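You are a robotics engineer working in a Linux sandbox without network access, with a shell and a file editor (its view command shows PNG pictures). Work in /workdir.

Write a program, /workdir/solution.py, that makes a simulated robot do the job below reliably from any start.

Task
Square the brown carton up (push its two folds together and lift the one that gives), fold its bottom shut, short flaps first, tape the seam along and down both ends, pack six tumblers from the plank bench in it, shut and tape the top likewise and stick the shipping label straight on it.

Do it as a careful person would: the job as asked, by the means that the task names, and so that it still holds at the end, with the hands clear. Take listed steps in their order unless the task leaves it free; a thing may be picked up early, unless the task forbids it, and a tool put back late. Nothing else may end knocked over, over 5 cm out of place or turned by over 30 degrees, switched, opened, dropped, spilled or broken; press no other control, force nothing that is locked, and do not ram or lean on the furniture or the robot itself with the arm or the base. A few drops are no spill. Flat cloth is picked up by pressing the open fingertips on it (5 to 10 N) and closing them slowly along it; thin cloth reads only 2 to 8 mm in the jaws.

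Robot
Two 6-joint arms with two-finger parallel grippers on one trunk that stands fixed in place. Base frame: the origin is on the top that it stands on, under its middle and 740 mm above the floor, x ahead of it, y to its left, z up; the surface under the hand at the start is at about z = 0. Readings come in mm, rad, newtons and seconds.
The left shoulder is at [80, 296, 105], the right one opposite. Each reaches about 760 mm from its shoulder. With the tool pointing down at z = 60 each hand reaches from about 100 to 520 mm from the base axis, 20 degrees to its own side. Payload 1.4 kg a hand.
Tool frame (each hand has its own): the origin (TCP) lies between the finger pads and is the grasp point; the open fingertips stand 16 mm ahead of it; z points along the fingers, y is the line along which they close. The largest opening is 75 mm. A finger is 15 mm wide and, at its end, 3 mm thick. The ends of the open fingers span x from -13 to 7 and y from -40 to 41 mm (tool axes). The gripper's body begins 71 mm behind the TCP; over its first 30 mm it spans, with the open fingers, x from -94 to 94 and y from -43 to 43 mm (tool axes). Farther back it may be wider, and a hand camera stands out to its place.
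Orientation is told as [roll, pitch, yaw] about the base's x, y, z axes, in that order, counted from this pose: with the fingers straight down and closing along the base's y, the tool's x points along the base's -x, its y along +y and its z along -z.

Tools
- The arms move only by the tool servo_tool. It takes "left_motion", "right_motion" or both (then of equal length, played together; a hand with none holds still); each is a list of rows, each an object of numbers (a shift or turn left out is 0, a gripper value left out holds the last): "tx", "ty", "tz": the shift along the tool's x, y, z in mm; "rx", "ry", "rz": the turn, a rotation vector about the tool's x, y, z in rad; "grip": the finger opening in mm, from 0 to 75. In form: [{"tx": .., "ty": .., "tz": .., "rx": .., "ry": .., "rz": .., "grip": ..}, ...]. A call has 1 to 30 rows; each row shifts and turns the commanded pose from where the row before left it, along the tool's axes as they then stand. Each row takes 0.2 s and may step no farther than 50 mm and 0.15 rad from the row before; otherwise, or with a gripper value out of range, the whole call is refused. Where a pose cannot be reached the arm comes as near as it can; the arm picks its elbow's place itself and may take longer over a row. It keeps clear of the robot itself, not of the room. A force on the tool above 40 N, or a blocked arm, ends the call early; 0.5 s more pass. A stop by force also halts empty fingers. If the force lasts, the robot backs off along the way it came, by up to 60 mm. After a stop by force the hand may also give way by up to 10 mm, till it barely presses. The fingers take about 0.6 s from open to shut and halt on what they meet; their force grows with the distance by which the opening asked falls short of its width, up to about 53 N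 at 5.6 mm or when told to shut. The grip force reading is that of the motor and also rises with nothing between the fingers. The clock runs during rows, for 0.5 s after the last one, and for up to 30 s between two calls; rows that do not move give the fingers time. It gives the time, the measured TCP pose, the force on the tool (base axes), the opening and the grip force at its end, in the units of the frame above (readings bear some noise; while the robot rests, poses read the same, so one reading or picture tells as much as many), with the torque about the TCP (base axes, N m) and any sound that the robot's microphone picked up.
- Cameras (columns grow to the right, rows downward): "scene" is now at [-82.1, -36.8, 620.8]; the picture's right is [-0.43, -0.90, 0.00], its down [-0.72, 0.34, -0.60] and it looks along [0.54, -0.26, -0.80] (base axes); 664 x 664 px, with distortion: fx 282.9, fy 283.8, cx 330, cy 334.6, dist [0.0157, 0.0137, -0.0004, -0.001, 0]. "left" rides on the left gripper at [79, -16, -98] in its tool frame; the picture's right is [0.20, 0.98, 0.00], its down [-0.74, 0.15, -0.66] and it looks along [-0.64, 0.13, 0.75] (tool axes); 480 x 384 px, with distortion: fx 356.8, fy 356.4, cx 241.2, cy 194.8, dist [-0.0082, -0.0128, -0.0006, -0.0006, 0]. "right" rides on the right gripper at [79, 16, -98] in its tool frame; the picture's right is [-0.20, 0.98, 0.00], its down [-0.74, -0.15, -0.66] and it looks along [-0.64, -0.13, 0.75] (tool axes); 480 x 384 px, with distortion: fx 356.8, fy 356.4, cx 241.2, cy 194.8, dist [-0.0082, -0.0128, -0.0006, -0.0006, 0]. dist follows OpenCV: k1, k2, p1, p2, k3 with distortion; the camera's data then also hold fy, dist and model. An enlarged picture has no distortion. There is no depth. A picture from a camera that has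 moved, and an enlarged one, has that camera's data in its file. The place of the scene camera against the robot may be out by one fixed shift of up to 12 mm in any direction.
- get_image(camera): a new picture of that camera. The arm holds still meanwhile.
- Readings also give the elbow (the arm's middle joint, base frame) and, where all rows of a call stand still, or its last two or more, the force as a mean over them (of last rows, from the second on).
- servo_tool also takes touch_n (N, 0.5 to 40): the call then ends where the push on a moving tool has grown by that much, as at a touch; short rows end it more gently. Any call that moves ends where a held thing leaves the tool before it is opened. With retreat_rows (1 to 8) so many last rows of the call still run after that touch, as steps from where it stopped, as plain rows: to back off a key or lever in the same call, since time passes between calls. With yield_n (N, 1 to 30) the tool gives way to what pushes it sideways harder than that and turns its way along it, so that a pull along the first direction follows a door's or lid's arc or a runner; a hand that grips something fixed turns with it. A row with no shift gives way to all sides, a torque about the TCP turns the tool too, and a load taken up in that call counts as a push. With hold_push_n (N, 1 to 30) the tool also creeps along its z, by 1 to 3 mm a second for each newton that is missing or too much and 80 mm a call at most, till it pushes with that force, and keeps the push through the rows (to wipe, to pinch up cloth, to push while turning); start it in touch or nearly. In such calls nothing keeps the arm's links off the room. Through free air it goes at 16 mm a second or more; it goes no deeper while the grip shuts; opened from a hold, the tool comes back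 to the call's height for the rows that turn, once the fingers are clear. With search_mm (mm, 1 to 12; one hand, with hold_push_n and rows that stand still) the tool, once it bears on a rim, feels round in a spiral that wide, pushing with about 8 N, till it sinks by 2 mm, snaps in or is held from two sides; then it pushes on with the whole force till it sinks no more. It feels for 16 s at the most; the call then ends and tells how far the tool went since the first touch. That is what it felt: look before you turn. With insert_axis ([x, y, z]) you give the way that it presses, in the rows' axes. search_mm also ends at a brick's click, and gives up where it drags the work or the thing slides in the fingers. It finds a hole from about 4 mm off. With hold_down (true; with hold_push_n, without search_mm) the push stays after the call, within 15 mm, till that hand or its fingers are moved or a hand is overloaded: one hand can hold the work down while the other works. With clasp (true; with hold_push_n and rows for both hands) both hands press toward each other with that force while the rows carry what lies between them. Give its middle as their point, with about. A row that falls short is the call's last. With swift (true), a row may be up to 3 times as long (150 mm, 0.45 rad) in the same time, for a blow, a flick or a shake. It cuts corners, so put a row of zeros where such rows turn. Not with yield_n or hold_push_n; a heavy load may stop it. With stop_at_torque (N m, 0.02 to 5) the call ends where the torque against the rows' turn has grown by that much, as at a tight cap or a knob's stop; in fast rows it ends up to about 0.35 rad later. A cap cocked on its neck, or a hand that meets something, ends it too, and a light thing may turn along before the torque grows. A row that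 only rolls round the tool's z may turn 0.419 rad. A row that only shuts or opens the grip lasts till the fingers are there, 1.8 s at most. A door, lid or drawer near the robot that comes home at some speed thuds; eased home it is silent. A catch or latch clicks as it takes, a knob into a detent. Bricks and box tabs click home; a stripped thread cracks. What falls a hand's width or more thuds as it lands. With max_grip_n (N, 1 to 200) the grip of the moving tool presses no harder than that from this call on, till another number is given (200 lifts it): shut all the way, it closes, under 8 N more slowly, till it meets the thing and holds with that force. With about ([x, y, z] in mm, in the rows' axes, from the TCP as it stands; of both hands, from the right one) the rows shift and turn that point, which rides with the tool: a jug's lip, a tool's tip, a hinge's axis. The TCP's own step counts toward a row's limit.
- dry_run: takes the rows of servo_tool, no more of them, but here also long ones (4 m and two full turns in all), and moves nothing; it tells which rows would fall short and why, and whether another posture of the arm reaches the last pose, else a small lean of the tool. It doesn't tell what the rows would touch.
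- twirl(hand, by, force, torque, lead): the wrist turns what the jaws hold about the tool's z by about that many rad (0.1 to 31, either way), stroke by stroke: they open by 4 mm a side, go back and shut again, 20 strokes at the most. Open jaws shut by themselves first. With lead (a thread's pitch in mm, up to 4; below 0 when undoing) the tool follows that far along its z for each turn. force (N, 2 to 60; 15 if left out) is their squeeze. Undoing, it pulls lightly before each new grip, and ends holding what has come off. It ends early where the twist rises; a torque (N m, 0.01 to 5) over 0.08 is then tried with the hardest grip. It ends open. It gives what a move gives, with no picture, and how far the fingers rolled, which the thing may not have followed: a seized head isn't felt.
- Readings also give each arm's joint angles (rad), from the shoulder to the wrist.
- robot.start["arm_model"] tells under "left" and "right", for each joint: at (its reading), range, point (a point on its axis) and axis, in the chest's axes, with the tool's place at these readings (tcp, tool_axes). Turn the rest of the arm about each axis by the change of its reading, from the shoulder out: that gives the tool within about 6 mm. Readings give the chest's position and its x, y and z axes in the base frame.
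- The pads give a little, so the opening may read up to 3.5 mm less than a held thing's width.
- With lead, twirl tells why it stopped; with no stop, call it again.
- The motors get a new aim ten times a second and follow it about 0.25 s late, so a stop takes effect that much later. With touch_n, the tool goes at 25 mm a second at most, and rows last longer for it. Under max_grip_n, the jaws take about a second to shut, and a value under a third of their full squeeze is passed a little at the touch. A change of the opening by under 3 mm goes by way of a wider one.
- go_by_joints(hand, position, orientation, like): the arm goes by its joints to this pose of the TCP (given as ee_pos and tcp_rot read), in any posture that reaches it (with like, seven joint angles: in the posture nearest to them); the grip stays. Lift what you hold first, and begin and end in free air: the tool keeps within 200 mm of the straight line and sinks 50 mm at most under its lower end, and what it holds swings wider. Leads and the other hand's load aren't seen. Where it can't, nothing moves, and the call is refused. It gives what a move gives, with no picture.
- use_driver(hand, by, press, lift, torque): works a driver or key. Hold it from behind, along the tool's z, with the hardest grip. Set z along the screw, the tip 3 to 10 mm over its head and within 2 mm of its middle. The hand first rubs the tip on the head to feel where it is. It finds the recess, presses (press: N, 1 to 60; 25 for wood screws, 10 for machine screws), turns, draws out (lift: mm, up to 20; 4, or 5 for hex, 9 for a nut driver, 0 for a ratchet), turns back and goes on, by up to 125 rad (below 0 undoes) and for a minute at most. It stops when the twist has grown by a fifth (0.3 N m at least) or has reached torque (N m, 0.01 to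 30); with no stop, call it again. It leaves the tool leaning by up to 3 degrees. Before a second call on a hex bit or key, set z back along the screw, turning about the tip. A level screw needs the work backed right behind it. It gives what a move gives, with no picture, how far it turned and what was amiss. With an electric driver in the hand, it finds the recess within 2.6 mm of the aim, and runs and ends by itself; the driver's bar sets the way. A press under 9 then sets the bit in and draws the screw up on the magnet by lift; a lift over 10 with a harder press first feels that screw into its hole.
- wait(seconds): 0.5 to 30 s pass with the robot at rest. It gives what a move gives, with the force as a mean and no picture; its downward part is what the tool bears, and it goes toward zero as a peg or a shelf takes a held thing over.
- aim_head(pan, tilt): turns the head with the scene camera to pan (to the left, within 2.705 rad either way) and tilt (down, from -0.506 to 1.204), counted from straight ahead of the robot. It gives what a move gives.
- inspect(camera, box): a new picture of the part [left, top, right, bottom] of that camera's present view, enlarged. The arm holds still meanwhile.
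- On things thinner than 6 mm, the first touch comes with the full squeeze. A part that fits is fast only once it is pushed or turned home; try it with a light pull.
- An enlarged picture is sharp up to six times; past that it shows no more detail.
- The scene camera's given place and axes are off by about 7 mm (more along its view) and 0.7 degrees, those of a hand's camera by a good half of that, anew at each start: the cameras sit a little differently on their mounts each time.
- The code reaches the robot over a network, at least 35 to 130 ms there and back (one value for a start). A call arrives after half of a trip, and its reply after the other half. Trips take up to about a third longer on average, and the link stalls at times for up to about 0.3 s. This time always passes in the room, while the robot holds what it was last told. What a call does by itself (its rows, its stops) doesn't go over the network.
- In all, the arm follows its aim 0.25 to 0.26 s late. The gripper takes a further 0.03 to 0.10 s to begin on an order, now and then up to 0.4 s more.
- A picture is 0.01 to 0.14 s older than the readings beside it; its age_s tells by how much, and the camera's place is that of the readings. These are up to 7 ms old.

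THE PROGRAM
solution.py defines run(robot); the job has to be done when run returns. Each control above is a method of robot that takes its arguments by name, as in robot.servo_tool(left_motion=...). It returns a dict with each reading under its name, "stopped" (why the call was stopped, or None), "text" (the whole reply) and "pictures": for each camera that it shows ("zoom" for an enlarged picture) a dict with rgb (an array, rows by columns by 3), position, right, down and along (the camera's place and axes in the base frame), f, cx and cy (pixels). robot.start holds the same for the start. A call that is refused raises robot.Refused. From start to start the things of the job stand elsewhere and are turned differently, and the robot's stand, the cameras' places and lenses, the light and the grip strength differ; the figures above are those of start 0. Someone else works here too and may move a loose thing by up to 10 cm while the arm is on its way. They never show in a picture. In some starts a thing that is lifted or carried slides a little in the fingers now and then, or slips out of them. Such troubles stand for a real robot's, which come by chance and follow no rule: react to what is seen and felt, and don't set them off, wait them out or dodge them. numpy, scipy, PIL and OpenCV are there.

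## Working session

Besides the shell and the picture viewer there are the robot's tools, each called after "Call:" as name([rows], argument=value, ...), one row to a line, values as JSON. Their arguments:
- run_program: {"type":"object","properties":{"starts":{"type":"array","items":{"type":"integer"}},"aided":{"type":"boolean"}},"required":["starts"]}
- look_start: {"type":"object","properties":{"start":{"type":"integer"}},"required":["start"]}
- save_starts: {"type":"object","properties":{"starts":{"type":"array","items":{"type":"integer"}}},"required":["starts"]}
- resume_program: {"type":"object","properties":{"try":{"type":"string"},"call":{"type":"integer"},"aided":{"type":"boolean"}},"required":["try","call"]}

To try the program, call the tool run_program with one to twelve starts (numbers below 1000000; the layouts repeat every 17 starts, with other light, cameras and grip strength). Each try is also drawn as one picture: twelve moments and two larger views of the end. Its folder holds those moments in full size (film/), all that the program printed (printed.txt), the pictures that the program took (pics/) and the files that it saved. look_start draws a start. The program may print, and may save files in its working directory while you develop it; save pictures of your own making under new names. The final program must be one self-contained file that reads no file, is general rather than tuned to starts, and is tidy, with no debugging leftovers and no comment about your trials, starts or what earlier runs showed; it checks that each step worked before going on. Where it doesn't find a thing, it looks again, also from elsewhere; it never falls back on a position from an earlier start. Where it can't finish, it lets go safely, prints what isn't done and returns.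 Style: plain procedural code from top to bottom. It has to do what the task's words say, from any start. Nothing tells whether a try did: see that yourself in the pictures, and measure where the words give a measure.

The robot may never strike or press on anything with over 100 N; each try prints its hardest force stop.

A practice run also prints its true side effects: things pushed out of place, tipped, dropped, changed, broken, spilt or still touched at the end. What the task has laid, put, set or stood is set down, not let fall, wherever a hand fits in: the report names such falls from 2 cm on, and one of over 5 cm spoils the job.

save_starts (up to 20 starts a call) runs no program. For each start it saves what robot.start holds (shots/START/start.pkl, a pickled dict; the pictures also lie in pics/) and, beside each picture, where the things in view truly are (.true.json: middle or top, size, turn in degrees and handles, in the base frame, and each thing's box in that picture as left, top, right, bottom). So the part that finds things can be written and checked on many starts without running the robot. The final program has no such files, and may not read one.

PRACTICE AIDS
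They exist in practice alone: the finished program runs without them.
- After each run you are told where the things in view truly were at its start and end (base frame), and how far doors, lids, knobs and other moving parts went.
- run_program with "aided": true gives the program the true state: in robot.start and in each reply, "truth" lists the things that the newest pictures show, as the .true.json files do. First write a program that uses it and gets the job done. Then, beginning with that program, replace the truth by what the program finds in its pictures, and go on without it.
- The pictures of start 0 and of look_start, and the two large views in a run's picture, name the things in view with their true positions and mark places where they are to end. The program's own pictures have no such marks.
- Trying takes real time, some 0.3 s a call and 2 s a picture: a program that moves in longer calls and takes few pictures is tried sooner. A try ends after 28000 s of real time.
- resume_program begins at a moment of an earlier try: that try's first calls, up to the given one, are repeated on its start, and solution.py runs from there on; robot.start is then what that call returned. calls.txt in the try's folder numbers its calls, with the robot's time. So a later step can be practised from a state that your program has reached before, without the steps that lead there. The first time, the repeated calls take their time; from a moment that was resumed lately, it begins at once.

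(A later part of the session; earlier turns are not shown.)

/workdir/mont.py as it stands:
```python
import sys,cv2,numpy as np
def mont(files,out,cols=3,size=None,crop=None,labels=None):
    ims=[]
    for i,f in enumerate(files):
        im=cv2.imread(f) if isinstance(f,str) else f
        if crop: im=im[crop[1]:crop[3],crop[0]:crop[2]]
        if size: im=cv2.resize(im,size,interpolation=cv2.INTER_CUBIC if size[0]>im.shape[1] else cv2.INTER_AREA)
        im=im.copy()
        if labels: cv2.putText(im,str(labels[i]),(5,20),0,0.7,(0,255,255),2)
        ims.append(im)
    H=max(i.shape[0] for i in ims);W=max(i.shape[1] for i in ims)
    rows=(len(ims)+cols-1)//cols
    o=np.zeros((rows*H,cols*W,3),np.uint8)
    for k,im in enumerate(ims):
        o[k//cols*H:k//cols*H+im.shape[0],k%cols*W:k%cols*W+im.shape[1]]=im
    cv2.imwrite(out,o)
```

```bash
cd /workdir && cat src/f_turn.py src/g_tumbler.py src/h_flaps.py
```

```text
# ---------------------------------------------------------------- turning the carton over

def fingers_at(tip, R, point=TIP):
    return pose(np.asarray(tip, float) - R @ point, R)


def on_wall(spot, inward, twist, lean):
    """Both fingertips on an upright wall, their line twisted from level and the hand leaning over it."""
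    closing = turn_matrix(twist) @ np.cross(Z, inward)
    return fingers_at(spot, tool_axes(np.cos(lean) * inward + np.sin(lean) * np.cross(closing, inward), closing))


def clasp_path(hand, spots, turns, inward, opening):
    """Poses that keep both fingertips on a wall while it turns, with the hand leaning where the arm has most room."""
    outline = hand_points(hand, opening)
    knots = [0, len(spots) // 2, len(spots) - 1]
    options = []
    for first in np.linspace(0.25, 0.75, 11):
        best = [max((min(room(hand, on_wall(spots[k] - back * inward, inward, turns[k] - first * turns[-1], lean), outline)
                         for back in (-15, 12)), lean) for lean in np.radians([15, 22, 30, 37])) for k in knots]
        options.append((min(best)[0], first, [lean for _, lean in best]))
    margin, first, leans = max(options)
    print('clasp', hand, round(margin), first, np.degrees(leans))  # DEV
    return [on_wall(spot, inward, turn - first * turns[-1], np.interp(k, knots, leans))
            for k, (spot, turn) in enumerate(zip(spots, turns))]


def roll_over(start, end, axis, half, outline, angle, opening=30):
    """Clasps two opposite walls and turns the carton by a quarter about the line between the hands."""
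    shares = np.r_[0, np.linspace(0, 0.82, 8), 0.82, 1]
    lifts = np.r_[0, np.full(8, 18), 0, -3]
    centres = [vec(*(start + share * (end - start)), lift - (outline @ turn_matrix(axis * angle * share).T)[:, 2].min())
               for share, lift in zip(shares, lifts)]
    turns = [axis * angle * min(share, 0.82) for share in shares]
    inward = {h: -SIDE[h] * axis for h in SIDE}
    paths = {h: clasp_path(h, [c - half * inward[h] for c in centres], turns, inward[h], opening) for h in SIDE}
    above = {h: on_wall(centres[0] - (half + 20) * inward[h] + 110 * Z, inward[h], 0 * Z, 0.65) for h in SIDE}
    travel({h: opening for h in SIDE}, **above)
    move(**{h: shifted(paths[h][0], -12 * inward[h]) for h in SIDE})
    pushes = np.r_[np.full(len(shares) - 1, 6), 3]
    held = {h: [pushing(h, T, push * inward[h] + 0.5 * Z) for T, push in zip(paths[h], pushes)] for h in SIDE}
    move(step=6, **{h: held[h][0] for h in SIDE})
    snap()  # DEV
    move(step=12, turn=0.07, **{h: held[h][1:6] for h in SIDE})
    snap(); show('left'); show('right')  # DEV
    move(step=12, turn=0.07, **{h: held[h][6:] for h in SIDE})
    snap()  # DEV
    move(step=8, **{h: shifted(paths[h][-1], -12 * inward[h]) for h in SIDE})
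    move(**{h: on_wall(centres[-1] - (half + 25) * inward[h] + 90 * Z, inward[h], 0 * Z, 0.65) for h in SIDE})


def yaw_of(T):
    return np.arctan2(T[1, 0], T[0, 0])


def note_carton(carton, height):
    STATE['solids']['carton'] = solid((*carton[:2, 3], height / 2), yaw_of(carton), (208, 148, height))


def carry_poses(hand, start, goal, half, height):
    """Poses for clasping the wall on the hand's side, half from the middle, from one place to another."""
    def at(frame, out, up, lean):
        return frame @ on_wall(vec(0, SIDE[hand] * (half + out), height + up), -SIDE[hand] * Y, 0 * Z, lean)

    return roomiest(hand, ([at(start, 25, 70, lean), at(start, 14, 0, lean), at(start, 0, 0, lean),
                            at(goal, 0, 0, lean), at(goal, 16, 0, lean), at(goal, 25, 70, lean)]
                           for lean in (0.65, 0.5, 0.8, 0.35)), 45, ['carton'])


def carry(start, goal, half, height):
    """Clasps the carton between both hands and sets it down elsewhere."""
    poses = {h: carry_poses(h, start, goal, half, height)[1] for h in SIDE}
    travel({h: 45 for h in SIDE}, **{h: poses[h][0] for h in SIDE})
    move(step=20, **{h: poses[h][1] for h in SIDE})
    move(step=8, **{h: [pushing(h, shifted(poses[h][k], up * Z), -5 * SIDE[h] * frame[:3, 1])
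                        for k, frame, up in ((2, start, 0), (2, start, 8), (3, goal, 8), (3, goal, 0))] + [poses[h][4]]
                    for h in SIDE})
    move(step=20, **{h: poses[h][5] for h in SIDE})


def turn_by_flap(start, goal, rim):
    """Holds an upright long flap and slides the carton from one pose on the bench to another."""
    options = []
    for hand, side, place, tilt, roll, end in itertools.product(
            SIDE, (1, -1), (-70, 0, 70), (-0.7, -0.5, 0.5, 0.7), (0, np.pi), (goal, goal @ pose(R=rz(np.pi)))):
        grasp = pose((place, 72 * side, rim - 20), ry(tilt) @ rz(roll) @ TOOL_DOWN)
        clear = pose((place, 72 * side, rim + 20), ry(np.sign(tilt) * 1.0) @ rz(roll) @ TOOL_DOWN)
        outline = hand_points(hand, 30)
        body = apply(grasp, outline[outline[:, 2] < -65])
        poses = [start @ clear, *(between(start, end, share) @ grasp for share in np.linspace(0, 1, 5)), end @ clear]
        if (body[np.abs(body[:, 0]) < 115, 2] > rim + 8).all() and min(reach_margin(hand, T) for T in poses) > 0:
            options.append((min(room(hand, T, outline) for T in poses), hand, poses))
    margin, hand, poses = max(options, key=lambda option: option[0])
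    print('turn by flap', margin, hand, poses[1][:3, 2:].T, poses[-2][:3, 2:].T)  # DEV
    travel({hand: 36}, **{hand: poses[0]})
    move(step=15, **{hand: poses[1]})
    set_grip(hand, 0, max_grip_n=200)
    move(turn=0.08, **{hand: [shifted(T, 3 * Z) for T in poses[1:-1]] + [poses[-2]]})
    set_grip(hand, 36)
    move(**{hand: poses[-1]})
    swing(**{hand: PARKED})


# ---------------------------------------------------------------- tumblers

GLASS_GRIP = 49.0


def leaning(azimuth, tilt):
    """Fingers that point down and, by tilt, toward the azimuth; their closing line stays level."""
    return rz(azimuth) @ ry(-tilt) @ TOOL_DOWN


def note_tumbler(name, spot):
    STATE['solids'][name] = solid((*spot[:2], GLASS_HEIGHT / 2), 0, (46, 46, GLASS_HEIGHT))


def tumbler_grasp(hand, spot, tilt, ignore):
    """The roomiest pose with that tilt for holding a tumbler at a spot on the bench, and its margin."""
    outline = hand_points(hand, 68)
    outward = np.arctan2(spot[1] - 300 * SIDE[hand], spot[0] - 60)
    best = (-np.inf, None)
    for turn in np.radians([0, 20, -20, 40, -40, 60, -60, 80, -80, 100, -100]):
        grasp = pose((*spot[:2], GLASS_GRIP), leaning(outward + turn, tilt))
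        margin = min(20, *(clearance(hand, T, outline, ignore) for T in (grasp, raised(hand, grasp, 65))))
        if margin > best[0] + 1:
            best = (margin, grasp)
    return best


def take_tumbler(hand, name, grasp):
    """Grips a tumbler and lifts it. Tells whether the hand holds it."""
    travel({hand: 68}, **{hand: raised(hand, grasp, 65)})
    move(step=15, **{hand: grasp})
    set_grip(hand, 0, max_grip_n=15)
    STATE['solids'].pop(name, None)
    held = where(hand)
    ring = [(*(held[:2, 3] + GLASS_RADIUS * vec(np.cos(a), np.sin(a))), z) for a in np.arange(6) * np.pi / 3 for z in (0, 58)]
    STATE['held'][hand] = apply(inverse(held), ring)
    STATE['grip_height'] = held[2, 3]
    move(step=20, **{hand: raised(hand, grasp, 65)})
    return gap(hand) > 35


def put_tumbler(hand, name, place):
    place = shifted(place, (STATE['grip_height'] - place[2, 3]) * Z)
    travel(**{hand: raised(hand, place, 65)})
    move(step=15, **{hand: [shifted(place, 8 * Z), shifted(place, -2 * Z)]})
    set_grip(hand, 68)
    STATE['held'][hand] = np.zeros((0, 3))
    move(step=20, **{hand: raised(hand, place, 65)})
    note_tumbler(name, place[:3, 3])


def well_path(hand, carton, x, y, heights):
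    """Poses above one another in the open carton, tilted only as far as the wrist needs at each height."""
    path = []
    for z in heights:
        poses = (carton @ pose((x, y, z), leaning(-SIDE[hand] * np.pi / 2, tilt)) for tilt in np.arange(0, 0.9, 0.04))
        path.append(next(T for T in poses if reach_margin(hand, T) > 0.05))
    return path


def pack_tumbler(hand, carton, end):
    """Sets the held tumbler down in the hand's own row, and pushes it into the corner at that end (0: the middle)."""
    y, floor = 39 * SIDE[hand], 9 if end else 5
    seat = floor + STATE['grip_height']
    path = well_path(hand, carton, 38 * end, y, (245, 215, 185, 155, 120, seat + 10, seat - 2))
    travel(**{hand: path[0]})
    move(step=15, **{hand: path[1:]})
    show(hand); snap(BOX)  # DEV
    set_grip(hand, 58)
    STATE['held'][hand] = np.zeros((0, 3))
    move(step=15, **{hand: path[4]})
    if end:
        shove = well_path(hand, carton, 0, y, (120, 56)) + well_path(hand, carton, 46 * end, y, (56,))
        set_grip(hand, 0, max_grip_n=200)
        move(step=15, **{hand: shove[:2]})
        move(step=6, **{hand: shove[2]})
        show(hand)  # DEV
        path = well_path(hand, carton, 25 * end, y, (245, 215, 185, 155, 120, 70))
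    move(step=20, **{hand: path[::-1][-6 if end else -4:]})


# ---------------------------------------------------------------- flaps

def tip_in(frame, hand):
    return apply(inverse(frame), apply(where(hand), TIP))


def at_top_end(hand, carton, inward, z):
    """The fingertips at the hand's own end of the upright carton, measured from that short flap's hinge."""
    if hand == 'left':
        return carton @ fingers_at((102 - inward, 33, 91 + z), leaning(-np.pi / 2, 0.35))
    return carton @ fingers_at((inward - 102, 12, 91 + z), leaning(1.05, 0.9) @ rz(-1.0))


def crease_top_short_flaps(carton):
    """Each hand in turn folds its flap down onto the tumblers, while the other backs the carton's far end."""
    travel({h: 0 for h in SIDE}, **{h: raised(h, at_top_end(h, carton, -22, 46), 50) for h in SIDE})
    move(step=15, **{h: at_top_end(h, carton, -22, 46) for h in SIDE})
    for hand, stop in OTHER.items():
        inward = -SIDE[hand] * carton[:3, 0]
        move(step=15, **{stop: at_top_end(stop, carton, -20, -12)})
        steer(stop, at_top_end(stop, carton, -3, -12), -1.5 * inward)
        lead = 0 * Z
        for depth, z in ((12, 48), (24, 48), (42, 40)):
            lead = steer(hand, at_top_end(hand, carton, depth, z), 4 * inward, lead)
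            carton = carton @ pose((tip_in(carton, stop)[0] - 106 * SIDE[stop], 0, 0))
            print('carton', carton[:2, 3]); snap(BOX)  # DEV
        steer(hand, at_top_end(hand, carton, 48, 15), inward - 3 * Z)
        bear_down(hand, at_top_end(hand, carton, 42, -14), 6)
        move(step=15, **{stop: [at_top_end(stop, carton, -20, -12), at_top_end(stop, carton, -22, 46)]})
        STATE['robot'].wait(seconds=2)
        snap(BOX)  # DEV
        move(step=15, **{hand: [at_top_end(hand, carton, 40, 46), at_top_end(hand, carton, -22, 46)]})
    snap(BOX)  # DEV
    return carton


def hold_top_short_flaps(carton):
    """Leaves one open finger of the left hand on each short flap."""
    def holder(x, z):
        return at_top_end('left', carton, 102 - x, z)

    move(grips={'left': 75}, left=holder(20, 55), right=at_top_end('right', carton, 38, 46))
    steer('right', at_top_end('right', carton, 38, -8), -3 * Z, within=3, rounds=3)
    lead = steer('left', holder(15, 8), -2 * Z, within=3)
    snap(BOX)  # DEV
    lead = steer('left', holder(0, -3), -2 * Z, lead, within=2, rounds=4)
    move(step=15, right=[at_top_end('right', carton, 34, 15), at_top_end('right', carton, -22, 46)])
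    lead = steer('left', holder(0, -4), -4 * Z, lead, within=2.5)
    move(left=shifted(pushing('left', holder(0, -4), -4 * Z - 2.5 * carton[:3, 1]), lead))
    snap(BOX)  # DEV


def long_flap_poses(hand, carton, hinge, other):
    """Poses for the closed fingers on a long flap: beside it, along its fold, and off it again."""
    spots = ((-25, 90), (-25, 60), (-10, 60), (18, 56), (38, 46), (43, 20), (42, 2), (35, 40), (10, 75))
    side = SIDE[hand]
    turns = (rz(yaw * side) @ leaning(-side * np.pi / 2, lean) @ rz(-side * roll)
             for lean in (1.05, 0.85, 1.2) for yaw in (0.4, 0, 0.7) for roll in (1.5, 1.0, 0))
    margin, poses = roomiest(hand, ([carton @ fingers_at((0, side * (72 - inward), hinge + z), R) for inward, z in spots[:5]]
                                    for R in turns), ignore=['carton'], other=other)
    print('long flap', hand, margin)  # DEV
    return [fingers_at(apply(carton, (0, side * (72 - inward), hinge + z)), poses[0][:3, :3]) for inward, z in spots]


def fold_top_long_flaps(carton):
    """The right long flap takes the short ones over from the left hand, which then folds the other."""
    poses = {}
    for hand in ('right', 'left'):
        inward = -SIDE[hand] * carton[:3, 1]
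        way = poses[hand] = long_flap_poses(hand, carton, 95, arm_at(OTHER[hand]))
        travel({hand: 0}, **{hand: way[0]})
        move(step=15, **{hand: way[1:3]})
        lead = steer(hand, way[3], 4.5 * inward - 2 * Z)
        snap(BOX)  # DEV
        steer(hand, way[4], 3 * inward - 3 * Z, lead)
        snap(BOX)  # DEV
        if hand == 'right':
            move(step=15, left=[shifted(where('left'), 25 * Z), raised('left', shifted(where('left'), 12 * inward), 125)])
            snap(BOX)  # DEV
        steer(hand, way[5], inward - 4 * Z)
        bear_down(hand, way[6], 10)
        snap(BOX)  # DEV
    STATE['robot'].wait(seconds=4)
    move(step=15, **{h: poses[h][7:] for h in SIDE})
    snap(BOX)  # DEV
```

```bash
cd /workdir && cat src/i_tape.py dev.py devlib.py t.py dry.py
```

```text
# ---------------------------------------------------------------- taping

PALM_PUSH = 15.0
GUN_GRIP = pose((25, 0, -2), np.diag([1.0, -1, -1]) @ ry(0.17))
GUN_OUTLINE = np.array([centre + (radius * np.cos(a), radius * np.sin(a), z) for z in (-26, 26)
                        for centre, radius, count in ((ROLL, ROLL_RADIUS, 10), (ROLLER, 12, 4), (vec(219, -9, 0), 3, 1))
                        for a in np.arange(count) * 2 * np.pi / count] + [(u, 0, z) for u in (-64, 0) for z in (-16, 16)])


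def gun_pose(carton, along, z, slope):
    """The gun with its roller that far along the seam toward the robot, its handle raised by slope (degrees)."""
    c, s = np.cos(np.radians(slope)), np.sin(np.radians(slope))
    return carton @ fingers_at((-along, 0, z), np.array([[c, s, 0], [0, 0, -1], [-s, c, 0]]), ROLLER)


def palm_pose(carton, x, y, z, lean, yaw=0.0):
    """The left hand's fingers laid across the seam, with their straight edges down."""
    return carton @ on_wall(vec(x, y, z + 4), rz(yaw) @ -Y, 0 * Z, lean)


def take_gun(gun):
    grasp = gun @ GUN_GRIP
    travel({'right': 62}, right=raised('right', grasp, 80))
    move(step=15, right=shifted(grasp, 30 * Z))
    steer('right', grasp, within=2.5)
    set_grip('right', 0, max_grip_n=200)
    if not 17 < gap('right') < 27:
        raise Trouble('the tape gun is not in the fingers')
    held = inverse(gun) @ where('right')
    grip = STATE['gun grip'] = pose((held[0, 3], 0, held[2, 3]), np.diag([1.0, -1, -1]) @ ry(np.arcsin(held[0, 2])))
    STATE['held']['right'] = apply(inverse(grip), GUN_OUTLINE)
    STATE['load']['right'] = (3.6, apply(inverse(grip), (105, 10, 0)))
    STATE['solids'].pop('gun', None)
    move(step=15, right=[shifted(grasp, 30 * Z), raised('right', grasp, 100)])


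def put_gun_back(gun):
    place = gun @ STATE['gun grip']
    travel(right=raised('right', place, 100))
    move(step=15, right=shifted(place, 20 * Z))
    lead = steer('right', shifted(place, 8 * Z), within=3)
    move(step=5, right=shifted(place, lead - 4 * Z))
    STATE['load']['right'], STATE['held']['right'] = (0, None), np.zeros((0, 3))
    move(step=5, right=shifted(place, lead))
    set_grip('right', 62)
    move(step=20, right=[shifted(place, 30 * Z), raised('right', place, 80)])


def palm_spots(carton, top):
    """Where the left hand presses: across both long flaps at first, then beside the seam. With their margin."""
    def choose(spots, opening):
        return roomiest('left', ([palm_pose(carton, x, y, top, lean, yaw)] for x, y, lean, yaw in spots), opening, ['carton'],
                        extra=lambda T: pushing_room('left', T, -PALM_PUSH * Z, opening))

    across = choose([(-30, -31, 0.1 if top > 130 else 0.2, yaw) for yaw in (0, -0.15, 0.15)], 50)
    beside = choose([(10, 55, lean, yaw) for yaw in (-0.5, -0.7, -0.3) for lean in (0.5, 0.65)], 10)
    return min(across[0], beside[0]), across[1][0], beside[1][0]


def tape_seam(carton, top):
    """The left hand holds the flaps shut; the gun rolls up the far end, along the seam and down the near end.
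    Tells whether it laid one unbroken strip and cut it off."""
    grip, forward = STATE['gun grip'], carton[:3, 0]
    roller = apply(inverse(grip), ROLLER)
    _, across, beside = palm_spots(carton, top)

    def roll(*stations):
        move(step=8, turn=0.06, right=[
            pushing('right', gun_pose(carton, along, top + z, slope) @ grip, -onward * forward - down * Z, roller)
            for along, z, slope, onward, down in stations])
        print(stations[-1], apply(inverse(carton) @ where('right'), roller).round() - top * Z, gap('right'), STATE['reading'].get('heard'))  # DEV
        return str(STATE['reading'].get('heard'))

    def press(T, down, ahead=0, z=0):
        return pushing('left', shifted(T, z * Z), ahead * forward - down * Z, (7, 0, -15 if T is across else 16))

    travel({'left': 50}, left=shifted(across, 75 * Z))
    move(step=10, left=[press(across, 2, z=30), press(across, 5), press(across, PALM_PUSH), press(across, PALM_PUSH, 2)])
    note_carton(carton, top)
    travel(right=gun_pose(carton, -128, top + 40, 88) @ grip)
    heard = roll((-128, -53, 88, 0, 0), (-116, -53, 88, 0, 0), (-116, -53, 88, 6, 0))
    heard += roll((-116, -4, 88, 6, -1), (-116, 8, 88, 3, -2), (-108, 18, 88, 1, -1))
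    move(left=press(across, PALM_PUSH))
    heard += roll((-96, 18, 88, 0, 0))
    heard += roll((-95, 12, 88, 0, 3), (-92, 12, 88, 0.5, 6))
    heard += roll((-45, 12, 88, 1, 6))
    snap(BOX)  # DEV
    heard += roll((-45, 12, 88, 0, 6))
    move(step=12, left=[press(across, 2), press(across, 0, z=20)])
    move(step=12, grips={'left': 10}, left=[press(beside, 0, z=25), press(beside, 4), press(beside, PALM_PUSH)])
    heard += roll((0, 12, 65, 1, 6), (40, 12, 50, 1, 6), (95, 12, 35, 1, 6))
    heard += roll((102, 12, 30, 1, 4.5), (112, 12, 30, 1, 1), (126, 8, 30, 0, 0), (126, -11, 30, 0, 0))
    move(left=press(beside, PALM_PUSH, -2))
    heard += roll((116, -11, 30, -3, 0), (116, -12, 30, -6.5, 0.5))
    heard += roll((116, -53, 30, -6.5, 1))
    snap(BOX)  # DEV
    cut = any('snap' in roll((116, -53, slope, -4, 0)) for slope in (42, 52, 62))
    roll((135, -53, 50, 0, 0), (145, 30, 55, 0, 0))
    move(step=15, left=[press(beside, 2), press(beside, 0, z=60)])
    return cut and 'rip' in heard and 'snap' not in heard
# ---- development harness (never part of the final program)
import pickle, time, json, os, traceback
np.set_printoptions(precision=2, suppress=True, linewidth=220)
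DEV = {'calls': 0, 't0': time.time()}
class Counted:
    def __init__(s, robot): s._r = robot; s.start = robot.start; s.Refused = robot.Refused
    def __getattr__(s, name):
        f = getattr(s._r, name)
        def g(**kw):
            DEV['calls'] += 1
            r = f(**kw)
            if name == 'servo_tool':
                with open('log.pkl', 'ab') as o: pickle.dump((DEV['calls'], dict(STATE['command']), {k: v for k, v in r.items() if k != 'pictures'}), o)
            return r
        return g
def DEV_VIEW(name, view):
    os.makedirs('views', exist_ok=True)
    pickle.dump({k: v for k, v in view.items() if k != 'rgb'} | {'name': name, 'truth': STATE.get('truth'), 'hands': {h: where(h) for h in SIDE}, 'q': {h: ik(h, read_pose(h))[0] for h in SIDE}, 'gaps': {h: gap(h) for h in SIDE}}, open('views/%03d.pkl' % DEV['calls'], 'wb'))
    view['call'] = DEV['calls']
    cv2.imwrite('views/%03d.png' % DEV['calls'], view['rgb'][..., ::-1], [cv2.IMWRITE_PNG_COMPRESSION, 1])
def mark(name):
    pickle.dump(({k: v for k, v in STATE.items() if k != 'robot'}, DEV['calls']), open('mark_%s.pkl' % name, 'wb'))
    print('MARK', name, 'call', DEV['calls'], 'clock', STATE['reading']['clock'], 'real', round(time.time() - DEV['t0']))
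def restore(run, name):
    st, DEV['calls'] = pickle.load(open('/workdir/runs/%s/mark_%s.pkl' % (run, name), 'rb'))
    STATE.update(st)
    STATE['reading'] = dict(STATE['reading'])
def show(h, tag=''):
    T = where(h); C = aim(h)
    print(tag, h, 'p', T[:3, 3].round(1), 'p-cmd', (T[:3, 3] - C[:3, 3]).round(1), 'rot', np.degrees(turn_vector(T[:3, :3] @ C[:3, :3].T)).round(1), 'F', force(h), 'gap', gap(h), STATE['reading'][h + '_grip_force'])
def truth(*keys):
    return [t for t in (STATE.get('truth') or []) if any(k in t['name'] for k in keys)]
def angles():
    short = lambda n: ''.join({'back': 'K', 'bottom': 'b', 'top': 't', 'flap': '', 'wall': ''}.get(w, w[0].upper()) for w in n.split()[2:]) or 'C'
    print('  ', ' '.join(sorted('%s=%s' % (short(t['name']), t.get('now') if 'now' in t else (t.get('centre') or t.get('top'), t.get('yaw'), t.get('tilt'))) for t in truth('brown carton'))).replace('.0,', ',').replace(', ', ','))
def down(yaw=0, tilt=0, az=None):
    az = yaw if az is None else az
    return rz(az) @ ry(-tilt) @ rz(yaw - az) @ TOOL_DOWN
def goto(grips=None, **ps):
    qs = {}
    for h, T in ps.items():
        q = true_joints(h, T); assert reach_margin(h, T) > 0, (h, T, q); qs[h] = q
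    return swing(grips, **qs)
def run(robot):
    begin(Counted(robot))
    try:
        experiment()
    except Exception:
        print(traceback.format_exc()[-1200:])
    mark('end')
def dirn(az,t): return vec(np.sin(t)*np.cos(az),np.sin(t)*np.sin(az),-np.cos(t))
def tipped(tip,R): return pose(np.asarray(tip,float)-R@[3,0,16],R)
def hand_pts(h,g=0):
    P=[]
    for s in (1,-1):
        for x,z,th in ((7,16,2),(-4,16,2),(7,-15,7),(-35,-15,7),(7,-40,18),(-62,-42,18),(-92,-58,27),(-92,-70,27),(7,-58,27),(7,-70,27),(-45,-58,27)):
            P+=[(x,s*g/2,z),(x,s*(g/2+th),z)]
        P+=[(x,s*43,z) for x in (-92,-45,5) for z in (-70,-95)]
    P+=[(-44+30*np.cos(a),30*np.sin(a),z) for a in np.arange(0,6.28,0.785) for z in (-120,-150,-190)]
    cy=-16*SIDE[h]
    P+=[(90+a,cy+b,-116+c) for a,b,c in ((18,0,0),(-18,0,0),(0,15,0),(0,-15,0),(0,0,18),(0,0,-18))]+[(x,cy/2,-123) for x in (10,35,60)]
    return np.array(P,float)
def clear(h,T,g=0):
    P=apply(T,hand_pts(h,g)); q,m=ik(h,T); J=arm_chain(h,q)[1]
    body=P[hand_pts(h,g)[:,2]<-30]
    def seg(a,b):
        t=np.clip((P-a)@(b-a)/((b-a)@(b-a)),0,1); return np.linalg.norm(P-a-t[:,None]*(b-a),axis=1).min()
    return dict(reach=round(m,2),bench=round(body[:,2].min()),base=round(seg(vec(60,300*SIDE[h],0),vec(60,300*SIDE[h],110))-50),upper=round(seg(J[0],J[1])-35),mast=round(seg(vec(0,0,0),vec(0,0,600))-45))
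def wedge(az,t,up=1):
    """closing line in the vertical plane of the tilt"""
    a=dirn(az,t); return tool_axes(a,up*Z)
rad=np.radians
def snap(pts=((40,200,0),(300,-220,0),(40,-220,0),(300,200,150))):
    v=look_at(pts); angles(); return v
def tip(h,y=0): return apply(where(h),[3,y,16])
def feel(h,by,n=9,y=0):
    s=move(**{h:shifted(aim(h),by)},step=5,options={'touch_n':n}); print('feel',h,tip(h,y).round(1),bool(s)); return tip(h,y)
def at(p,R,local): return pose(np.asarray(p,float)-R@np.asarray(local,float),R)
def gun_at(p,az,e):
    d=vec(np.cos(az),np.sin(az),0); u=-(np.cos(e)*d+np.sin(e)*Z); w=-np.sin(e)*d+np.cos(e)*Z
    return at(p,np.column_stack([u,w,np.cross(u,w)]),ROLLER)
def wrench(h):
    qc=ik(h,STATE['command'][h])[0]; q=ik(h,read_pose(h))[0]
    return ((q-qc)*STIFFNESS).round(2)
def gunpose(): return where('right')@inverse(STATE['grip'])
def gshow(tag=''):
    G=gunpose(); print(tag,'roller',apply(G,ROLLER).round(1),'elev',np.degrees(np.arcsin(-G[2,0])).round(1),'lean',np.degrees(np.arcsin(G[2,2])).round(1),'F',force('right'),'gap',gap('right'),[l for l in STATE['reading']['text'].split('\n') if 'sound' in l or 'heard' in l])
def gun_cmd(p,az,e,F=(0,0,0)):
    return pushing('right',gun_at(p,az,rad(e))@STATE['grip'],F,apply(inverse(STATE['grip']),ROLLER))
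def eye(h,p,target,roll=0):
    """tool pose whose camera sits at p and looks at target; best roll"""
    M=inverse(read_pose(h))@camera_from(STATE['start_pics'][h])['T'] if 0 else CAM_IN_TOOL[h]
    best=None
    for r in np.arange(-3.1,3.1,0.1):
        T=pose(p,tool_axes(np.asarray(target,float)-p,Z+1e-3)@rz(r))@inverse(M); m=reach_margin(h,T); c=clear(h,T,0)
        sc=min(m,0.4)+0.002*T[2,3] if c['bench']>25 and c['base']>30 and c['upper']>30 and c['mast']>0 and T[2,3]>40 and m>0.05 else -9
        if best is None or sc>best[0]: best=(sc,T)
    assert best[0]>-9
    return best[1]
CAM_IN_TOOL={h:pose((79,-16*s,-98),Rotation.from_matrix(np.array([[0.2*s,0.98,0],[-0.74,0.15*s,-0.66],[-0.64,0.13*s,0.75]]).T).as_matrix()) for h,s in SIDE.items()}
def gun_on(p,d,N,e):
    d=unit(d); N=unit(N); e=rad(e); u=-(np.cos(e)*d+np.sin(e)*N); w=-np.sin(e)*d+np.cos(e)*N
    return at(p,np.column_stack([u,w,np.cross(u,w)]),ROLLER)
def gun_push(G,F=(0,0,0)): return pushing('right',G@STATE['grip'],F,apply(inverse(STATE['grip']),ROLLER))
def said():
    t=[l for l in STATE['reading']['text'].split('\n') if not l.startswith(('left_','right_','clock','chest','head'))]
    print('SAID',[l[:160] for l in t][:4])
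def find_R(h,tips,azs,tilts,g=0,extra=None):
    best=None
    for az in azs:
        for t in tilts:
            for r in np.arange(-3.1,3.1,0.2):
                R=down(az,t)@rz(r); sc=9
                for p in tips:
                    T=tipped(p,R); m=reach_margin(h,T)
                    if m<0.03: sc=-9; break
                    c=clear(h,T,g); sc=min(sc,m,(c['bench']-10)/100,(c['base']-25)/100,(c['upper']-25)/100,(c['mast']+10)/100)
                    if extra: sc=min(sc,extra(T))
                if best is None or sc>best[0]: best=(sc,R,az,t,r)
    print('find_R',np.round([best[0],*best[2:]],2)); return best[1]
def rect(a,b,fw=X): return np.array([s*a*fw+t*b*Z for s in (1,-1) for t in (1,-1)])
BOX=((100,150,0),(300,-150,0),(100,-150,230),(300,150,230),(100,150,230))
def flap_pose(hinge,inw,th,r,lean,F=0,lift=0):
    th=rad(th); along=np.cos(th)*Z+np.sin(th)*inw; n=np.cos(th)*inw-np.sin(th)*Z
    return on_wall(hinge+r*along-(2+lift)*n,inw,0*Z,np.pi/2-rad(lean)),F*n

def palm(p,inw,lean=0.12): return on_wall(p,inw,0*Z,lean)
DRY=os.getcwd()=='/tmp/dry'
def true_carton(expect):
    if DRY: return expect
    e=yaw_of(expect); best=None
    for t in truth('brown carton'):
        if t['name']=='brown carton' or t['name'].endswith('back wall'):
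            if t['name']=='brown carton': yaw=e+wrap(2*(rad(t['yaw'])-e))/2; best=(t.get('centre') or t['middle'],yaw)
    p,yaw=best; n=rz(yaw)@Y
    c=min((vec(*p[:2],0)+s*72*n for s in (1,-1)),key=lambda c:np.linalg.norm(c-expect[:3,3]))
    print('true carton',c,np.degrees(yaw)); return pose(c,rz(yaw))
def eye2(h,target,az,dists=(170,210,250),els=(15,25,35,45),spread=(0,20,-20,40,-40)):
    """roomy pose whose camera looks at target from azimuth az (deg)"""
    target=np.asarray(target,float); ways=[]
    for d,el,da in sorted(itertools.product(dists,els,spread),key=lambda o:o[0]/60+o[1]/15+abs(o[2])/20):
        a,e=rad(az+da),rad(el); p=target+d*vec(np.cos(a)*np.cos(e),np.sin(a)*np.cos(e),np.sin(e))
        for r in np.arange(-3.1,3.1,0.3):
            T=pose(p,tool_axes(target-p,Z)@rz(r))@inverse(CAM_IN_TOOL[h])
            if T[2,3]>35 and reach_margin(h,T)>0.08: ways.append([T])
    m,w=roomiest(h,ways,gap(h),other=arm_at(OTHER[h])); print('eye',h,round(m),apply(w[0]@CAM_IN_TOOL[h],(0,0,0)).round()); return w[0]
def peek(h,target,az,**k):
    travel(**{h:eye2(h,target,az,**k)}); v=look(h)
    if v is not None:
        c=np.clip(project(v,target),[110,88],[370,296]); look(h,[*(c-[110,88]),*(c+[110,88])])
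import glob,pickle,sys
exec(''.join(open(f).read() for f in sorted(glob.glob('/workdir/src/*.py'))))
np.set_printoptions(precision=2,suppress=True,linewidth=220)
from mont import mont
def rundir(r): return sorted(glob.glob(f'/workdir/runs/{r}*'))[-1]
def loadview(run,n):
    d=rundir(run); v=pickle.load(open(f'{d}/views/{n:03d}.pkl','rb'))
    v['rgb']=cv2.imread(f'{d}/views/{n:03d}.png')[...,::-1].copy(); return v
def viewlist(run): return sorted(int(f.split('/')[-1][:-4]) for f in glob.glob(rundir(run)+'/views/*.pkl'))
def down(yaw=0, tilt=0, az=None):
    az = yaw if az is None else az
    return rz(az) @ ry(-tilt) @ rz(yaw - az) @ TOOL_DOWN
def logs(run):
    out=[]
    with open(rundir(run)+'/log.pkl','rb') as f:
        while True:
            try: out.append(pickle.load(f))
            except EOFError: return out
rad=np.radians
def blank(): STATE.update(sag=np.zeros(6), load={h:(0,None) for h in SIDE}, offset={h:np.zeros(6) for h in SIDE}, shift={h:np.zeros(3) for h in SIDE},held={h:np.zeros((0,3)) for h in SIDE},solids={})
def dense(hand,g):
    P=hand_points(hand,g); ex=[]
    for s in (1,-1):
        prof=[(16,2,-4),(0,4.5,-19),(-15,7,-35),(-28,12,-48),(-42,18,-62),(-50,22,-77),(-58,27,-92),(-70,27,-92)]
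        ex+=[(x,s*min(g/2+th,56),z) for z,th,x0 in prof for x in np.linspace(x0,7,6)]
        ex+=[(x,s*43,z) for z in (-75,-95) for x in np.linspace(-92,5,6)]
    return np.vstack([P,ex])
def forces(run,mark='end',lo=0,hi=9999,point=TIP):
    st,_=pickle.load(open(rundir(run)+'/mark_%s.pkl'%mark,'rb')); STATE.update(st)
    for n,cmd,r in logs(run):
        if not lo<=n<=hi: continue
        out=[]
        for h in SIDE:
            qc=ik(h,cmd[h])[0]; q=ik(h,read_pose(h,r))[0]; tau=(qc-q)*STIFFNESS
            J=jacobian(h,q,point)[:3]*1e-3; w=1/np.array([1,1,1,.15,.15,.15])
            F=np.linalg.lstsq(J.T*w[:,None],tau*w,rcond=None)[0]
            out.append('%s tip %s F %s'%(h[0],apply(to_true(h,read_pose(h,r)),point).round(),F.round(1)))
        print(n,' | '.join(out))
import json
def layout(n):
    out={}
    for f in glob.glob(f'/workdir/shots/{n}/pics/*.true.json'):
        d=json.load(open(f)); d=d if isinstance(d,list) else d.get('things',d)
        for t in d:
            p=t.get('centre') or t.get('top') or t.get('middle')
            out[(t['name'],tuple(p))]=t
    return list(out.values())
def named(L,name): return [t for t in L if t['name']==name]
SURVEY=[0,1,2,3,4,6,7,9,10,12,14,16]
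def sv(n,call): return loadview('059_start%d'%n if n!=1 else '059_start1/../059_start1',call)
def rundir(r):
    return '/workdir/runs/'+r if os.path.isdir('/workdir/runs/'+r) else sorted(glob.glob(f'/workdir/runs/{r}*'))[-1]
import os
def state(run,mark='end'): STATE.update(pickle.load(open(rundir(run)+'/mark_%s.pkl'%mark,'rb'))[0])
def all_truth(run):
    out={}
    for c in viewlist(run):
        v=pickle.load(open(f'{rundir(run)}/views/{c:03d}.pkl','rb'))
        for t in v['truth'] or []: out[(t['name'],tuple(t.get('centre') or t.get('top') or t.get('middle')))]=t
    return list(out.values())
DEV_SCORES=[]
def survey(n):
    r='059_start%d'%n; state(r); V={c:loadview(r,c) for c in viewlist(r) if c>50 or c<9}
    for c,v in V.items():
        if c<9: v['T']=v['T']@STATE['scene_fix']
    STATE['bench hue']={'scene':bench_hue([V[51]])}
    return V,all_truth(r)
def err(T,t,dyaw=0,local=(0,0,0)):
    C=pose((*t['centre'][:2],0),rz(rad(t['yaw']+dyaw)))@pose(local); E=inverse(C)@T
    return np.round([E[0,3],E[1,3],np.degrees(yaw_of(E))],1)
def draw(view,pieces,col=(255,0,0)):
    im=view.setdefault('drawn',view['rgb'].copy())
    for a,b in project(view,pieces): cv2.line(im,tuple(np.int32(a*8)),tuple(np.int32(b*8)),col,1,cv2.LINE_AA,3)
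    return im[...,::-1]
from devlib import *
import time
out={}; ims=[]
for n in SURVEY:
    V,L=survey(n); t0=time.time(); o=V[51]; fa=n in (1,2,9,10)
    g=label_guesses(o); c=named(L,'shipping label')[0]
    lab,s=fit_label(V[54 if fa else 52] if n not in (0,3,6) else V[53],g[0][1])
    print(n,'label',err(lab,c,90),s.round(),end=' | ')
    g=max((x for v in (o,V[min(V)]) for x in gun_guesses(v)),key=lambda x:x[0])
    gun,s=max((fit_gun(V[c],g[1]) for c in V if c>50),key=lambda x:x[1])
    t=named(L,'red tape gun')
    print('gun',gun[:2,3].round(),round(np.degrees(yaw_of(gun))),round(s,2),err(gun,t[0]|{'centre':t[0]['handles'][0]}) if t else round(np.hypot(*(gun[:2,3]-[60,-300]))),end=' | ')
    s,lf=leaflet_guess(o); lf,s2=fit_leaflet(o,lf); t=named(L,'carton leaflet')
    print('leaf',round(s,2),round(s2,2),err(lf,t[0],90) if t else (lf[:2,3].round(),round(np.degrees(yaw_of(lf)))),end=' | ')
    s,w=find_wall(o); print('wall',round(s,2),round(np.linalg.norm(w[:2,3])),round(np.degrees(yaw_of(w))),round(time.time()-t0,1))
    draw(o,apply(lf,pieces_of(loop(LEAFLET_FACE)))); ims.append(draw(o,apply(w,pieces_of([((0,-600,0),(0,500,0))])),(0,0,255))[60:400,100:560])
    found=[]; DEV_SCORES.clear()
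    for c,area in zip([c for c in V if c<9][1:],BENCH_TILES): found+=tumblers_in(V[c],area)
    T=np.array([t['centre'][:2] for t in named(L,'tumbler')]); D=cdist(found,T)
    print('    tumblers',D.min(0).round(),'false',(D.min(1)>15).sum(),np.round(DEV_SCORES,1))
    c=named(L,'brown carton')[0]
    out[n]=dict(label=lab,gun=gun,leaflet=lf,wall=w,tumblers=T,flat=pose((*c['centre'][:2],0),rz(rad(c['yaw'])))@pose((70,0,0)))
pickle.dump(out,open('layouts.pkl','wb'))
cv2.imwrite('v/a.png',np.vstack([np.hstack(ims[i:i+4]) for i in (0,4,8)]))
# kinematic dry run of solution.py (dev experiments that restore a mark)
import os,sys,pickle,numpy as np
os.makedirs('/tmp/dry',exist_ok=True); os.chdir('/tmp/dry')
g={}; exec(compile(open('/workdir/solution.py').read(),'solution.py','exec'),g)
S=g['STATE']; R=g['Rotation']
class Fake:
    class Refused(Exception): pass
    start=pickle.load(open('/workdir/shots/2/start.pkl','rb'))
    def servo_tool(s,left_motion=None,right_motion=None,**kw):
        r=dict(S['reading']); out=[]
        for h,m in (('left',left_motion),('right',right_motion)):
            if not m: continue
            T=S['command'][h]; r[h+'_ee_pos']=list(T[:3,3]); r[h+'_tcp_rot']=list(R.from_matrix(T[:3,:3]@g['TOOL_DOWN']).as_euler('xyz'))
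            rooms=[]
            for row in m[::-1]:
                if np.linalg.norm([row['tx'],row['ty'],row['tz']])>50 or np.linalg.norm([row['rx'],row['ry'],row['rz']])>0.15: print('   ROW TOO LONG',h,row)
                rooms.append(g['room'](h,g['to_true'](h,T),g['hand_points'](h,row.get('grip',r[h+'_finger_gap']))))
                T=T@g['inverse'](g['pose']([row['tx'],row['ty'],row['tz']],g['turn_matrix']([row['rx'],row['ry'],row['rz']])))
            if 'grip' in m[-1]:
                r[h+'_finger_gap']=m[-1]['grip']
                import inspect
                names=[f.function for f in inspect.stack()]
                if m[-1]['grip']==0 and 'set_grip' in names: r[h+'_finger_gap']={'take_gun':22,'take_tumbler':47}.get(names[names.index('set_grip')+1],0)
            if min(rooms)<8: out.append('%s room %d (row %d/%d)'%(h,min(rooms),len(m)-np.argmin(rooms),len(m)))
            n=len(m)
        r['clock']+=0.2*n+0.7; r['stopped']=None; r['text']=''
        if out: print('   call',g['DEV']['calls'],*out)
        return r
    def __getattr__(s,n): return lambda **kw: S['reading']
def look(*a,**k): g['DEV']['calls']+=1; return None
for n in ('look','look_at','snap'): g[n]=look
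for n in ('show','gshow','said','angles'): g[n]=lambda *a,**k:None
g['run'](Fake())
```

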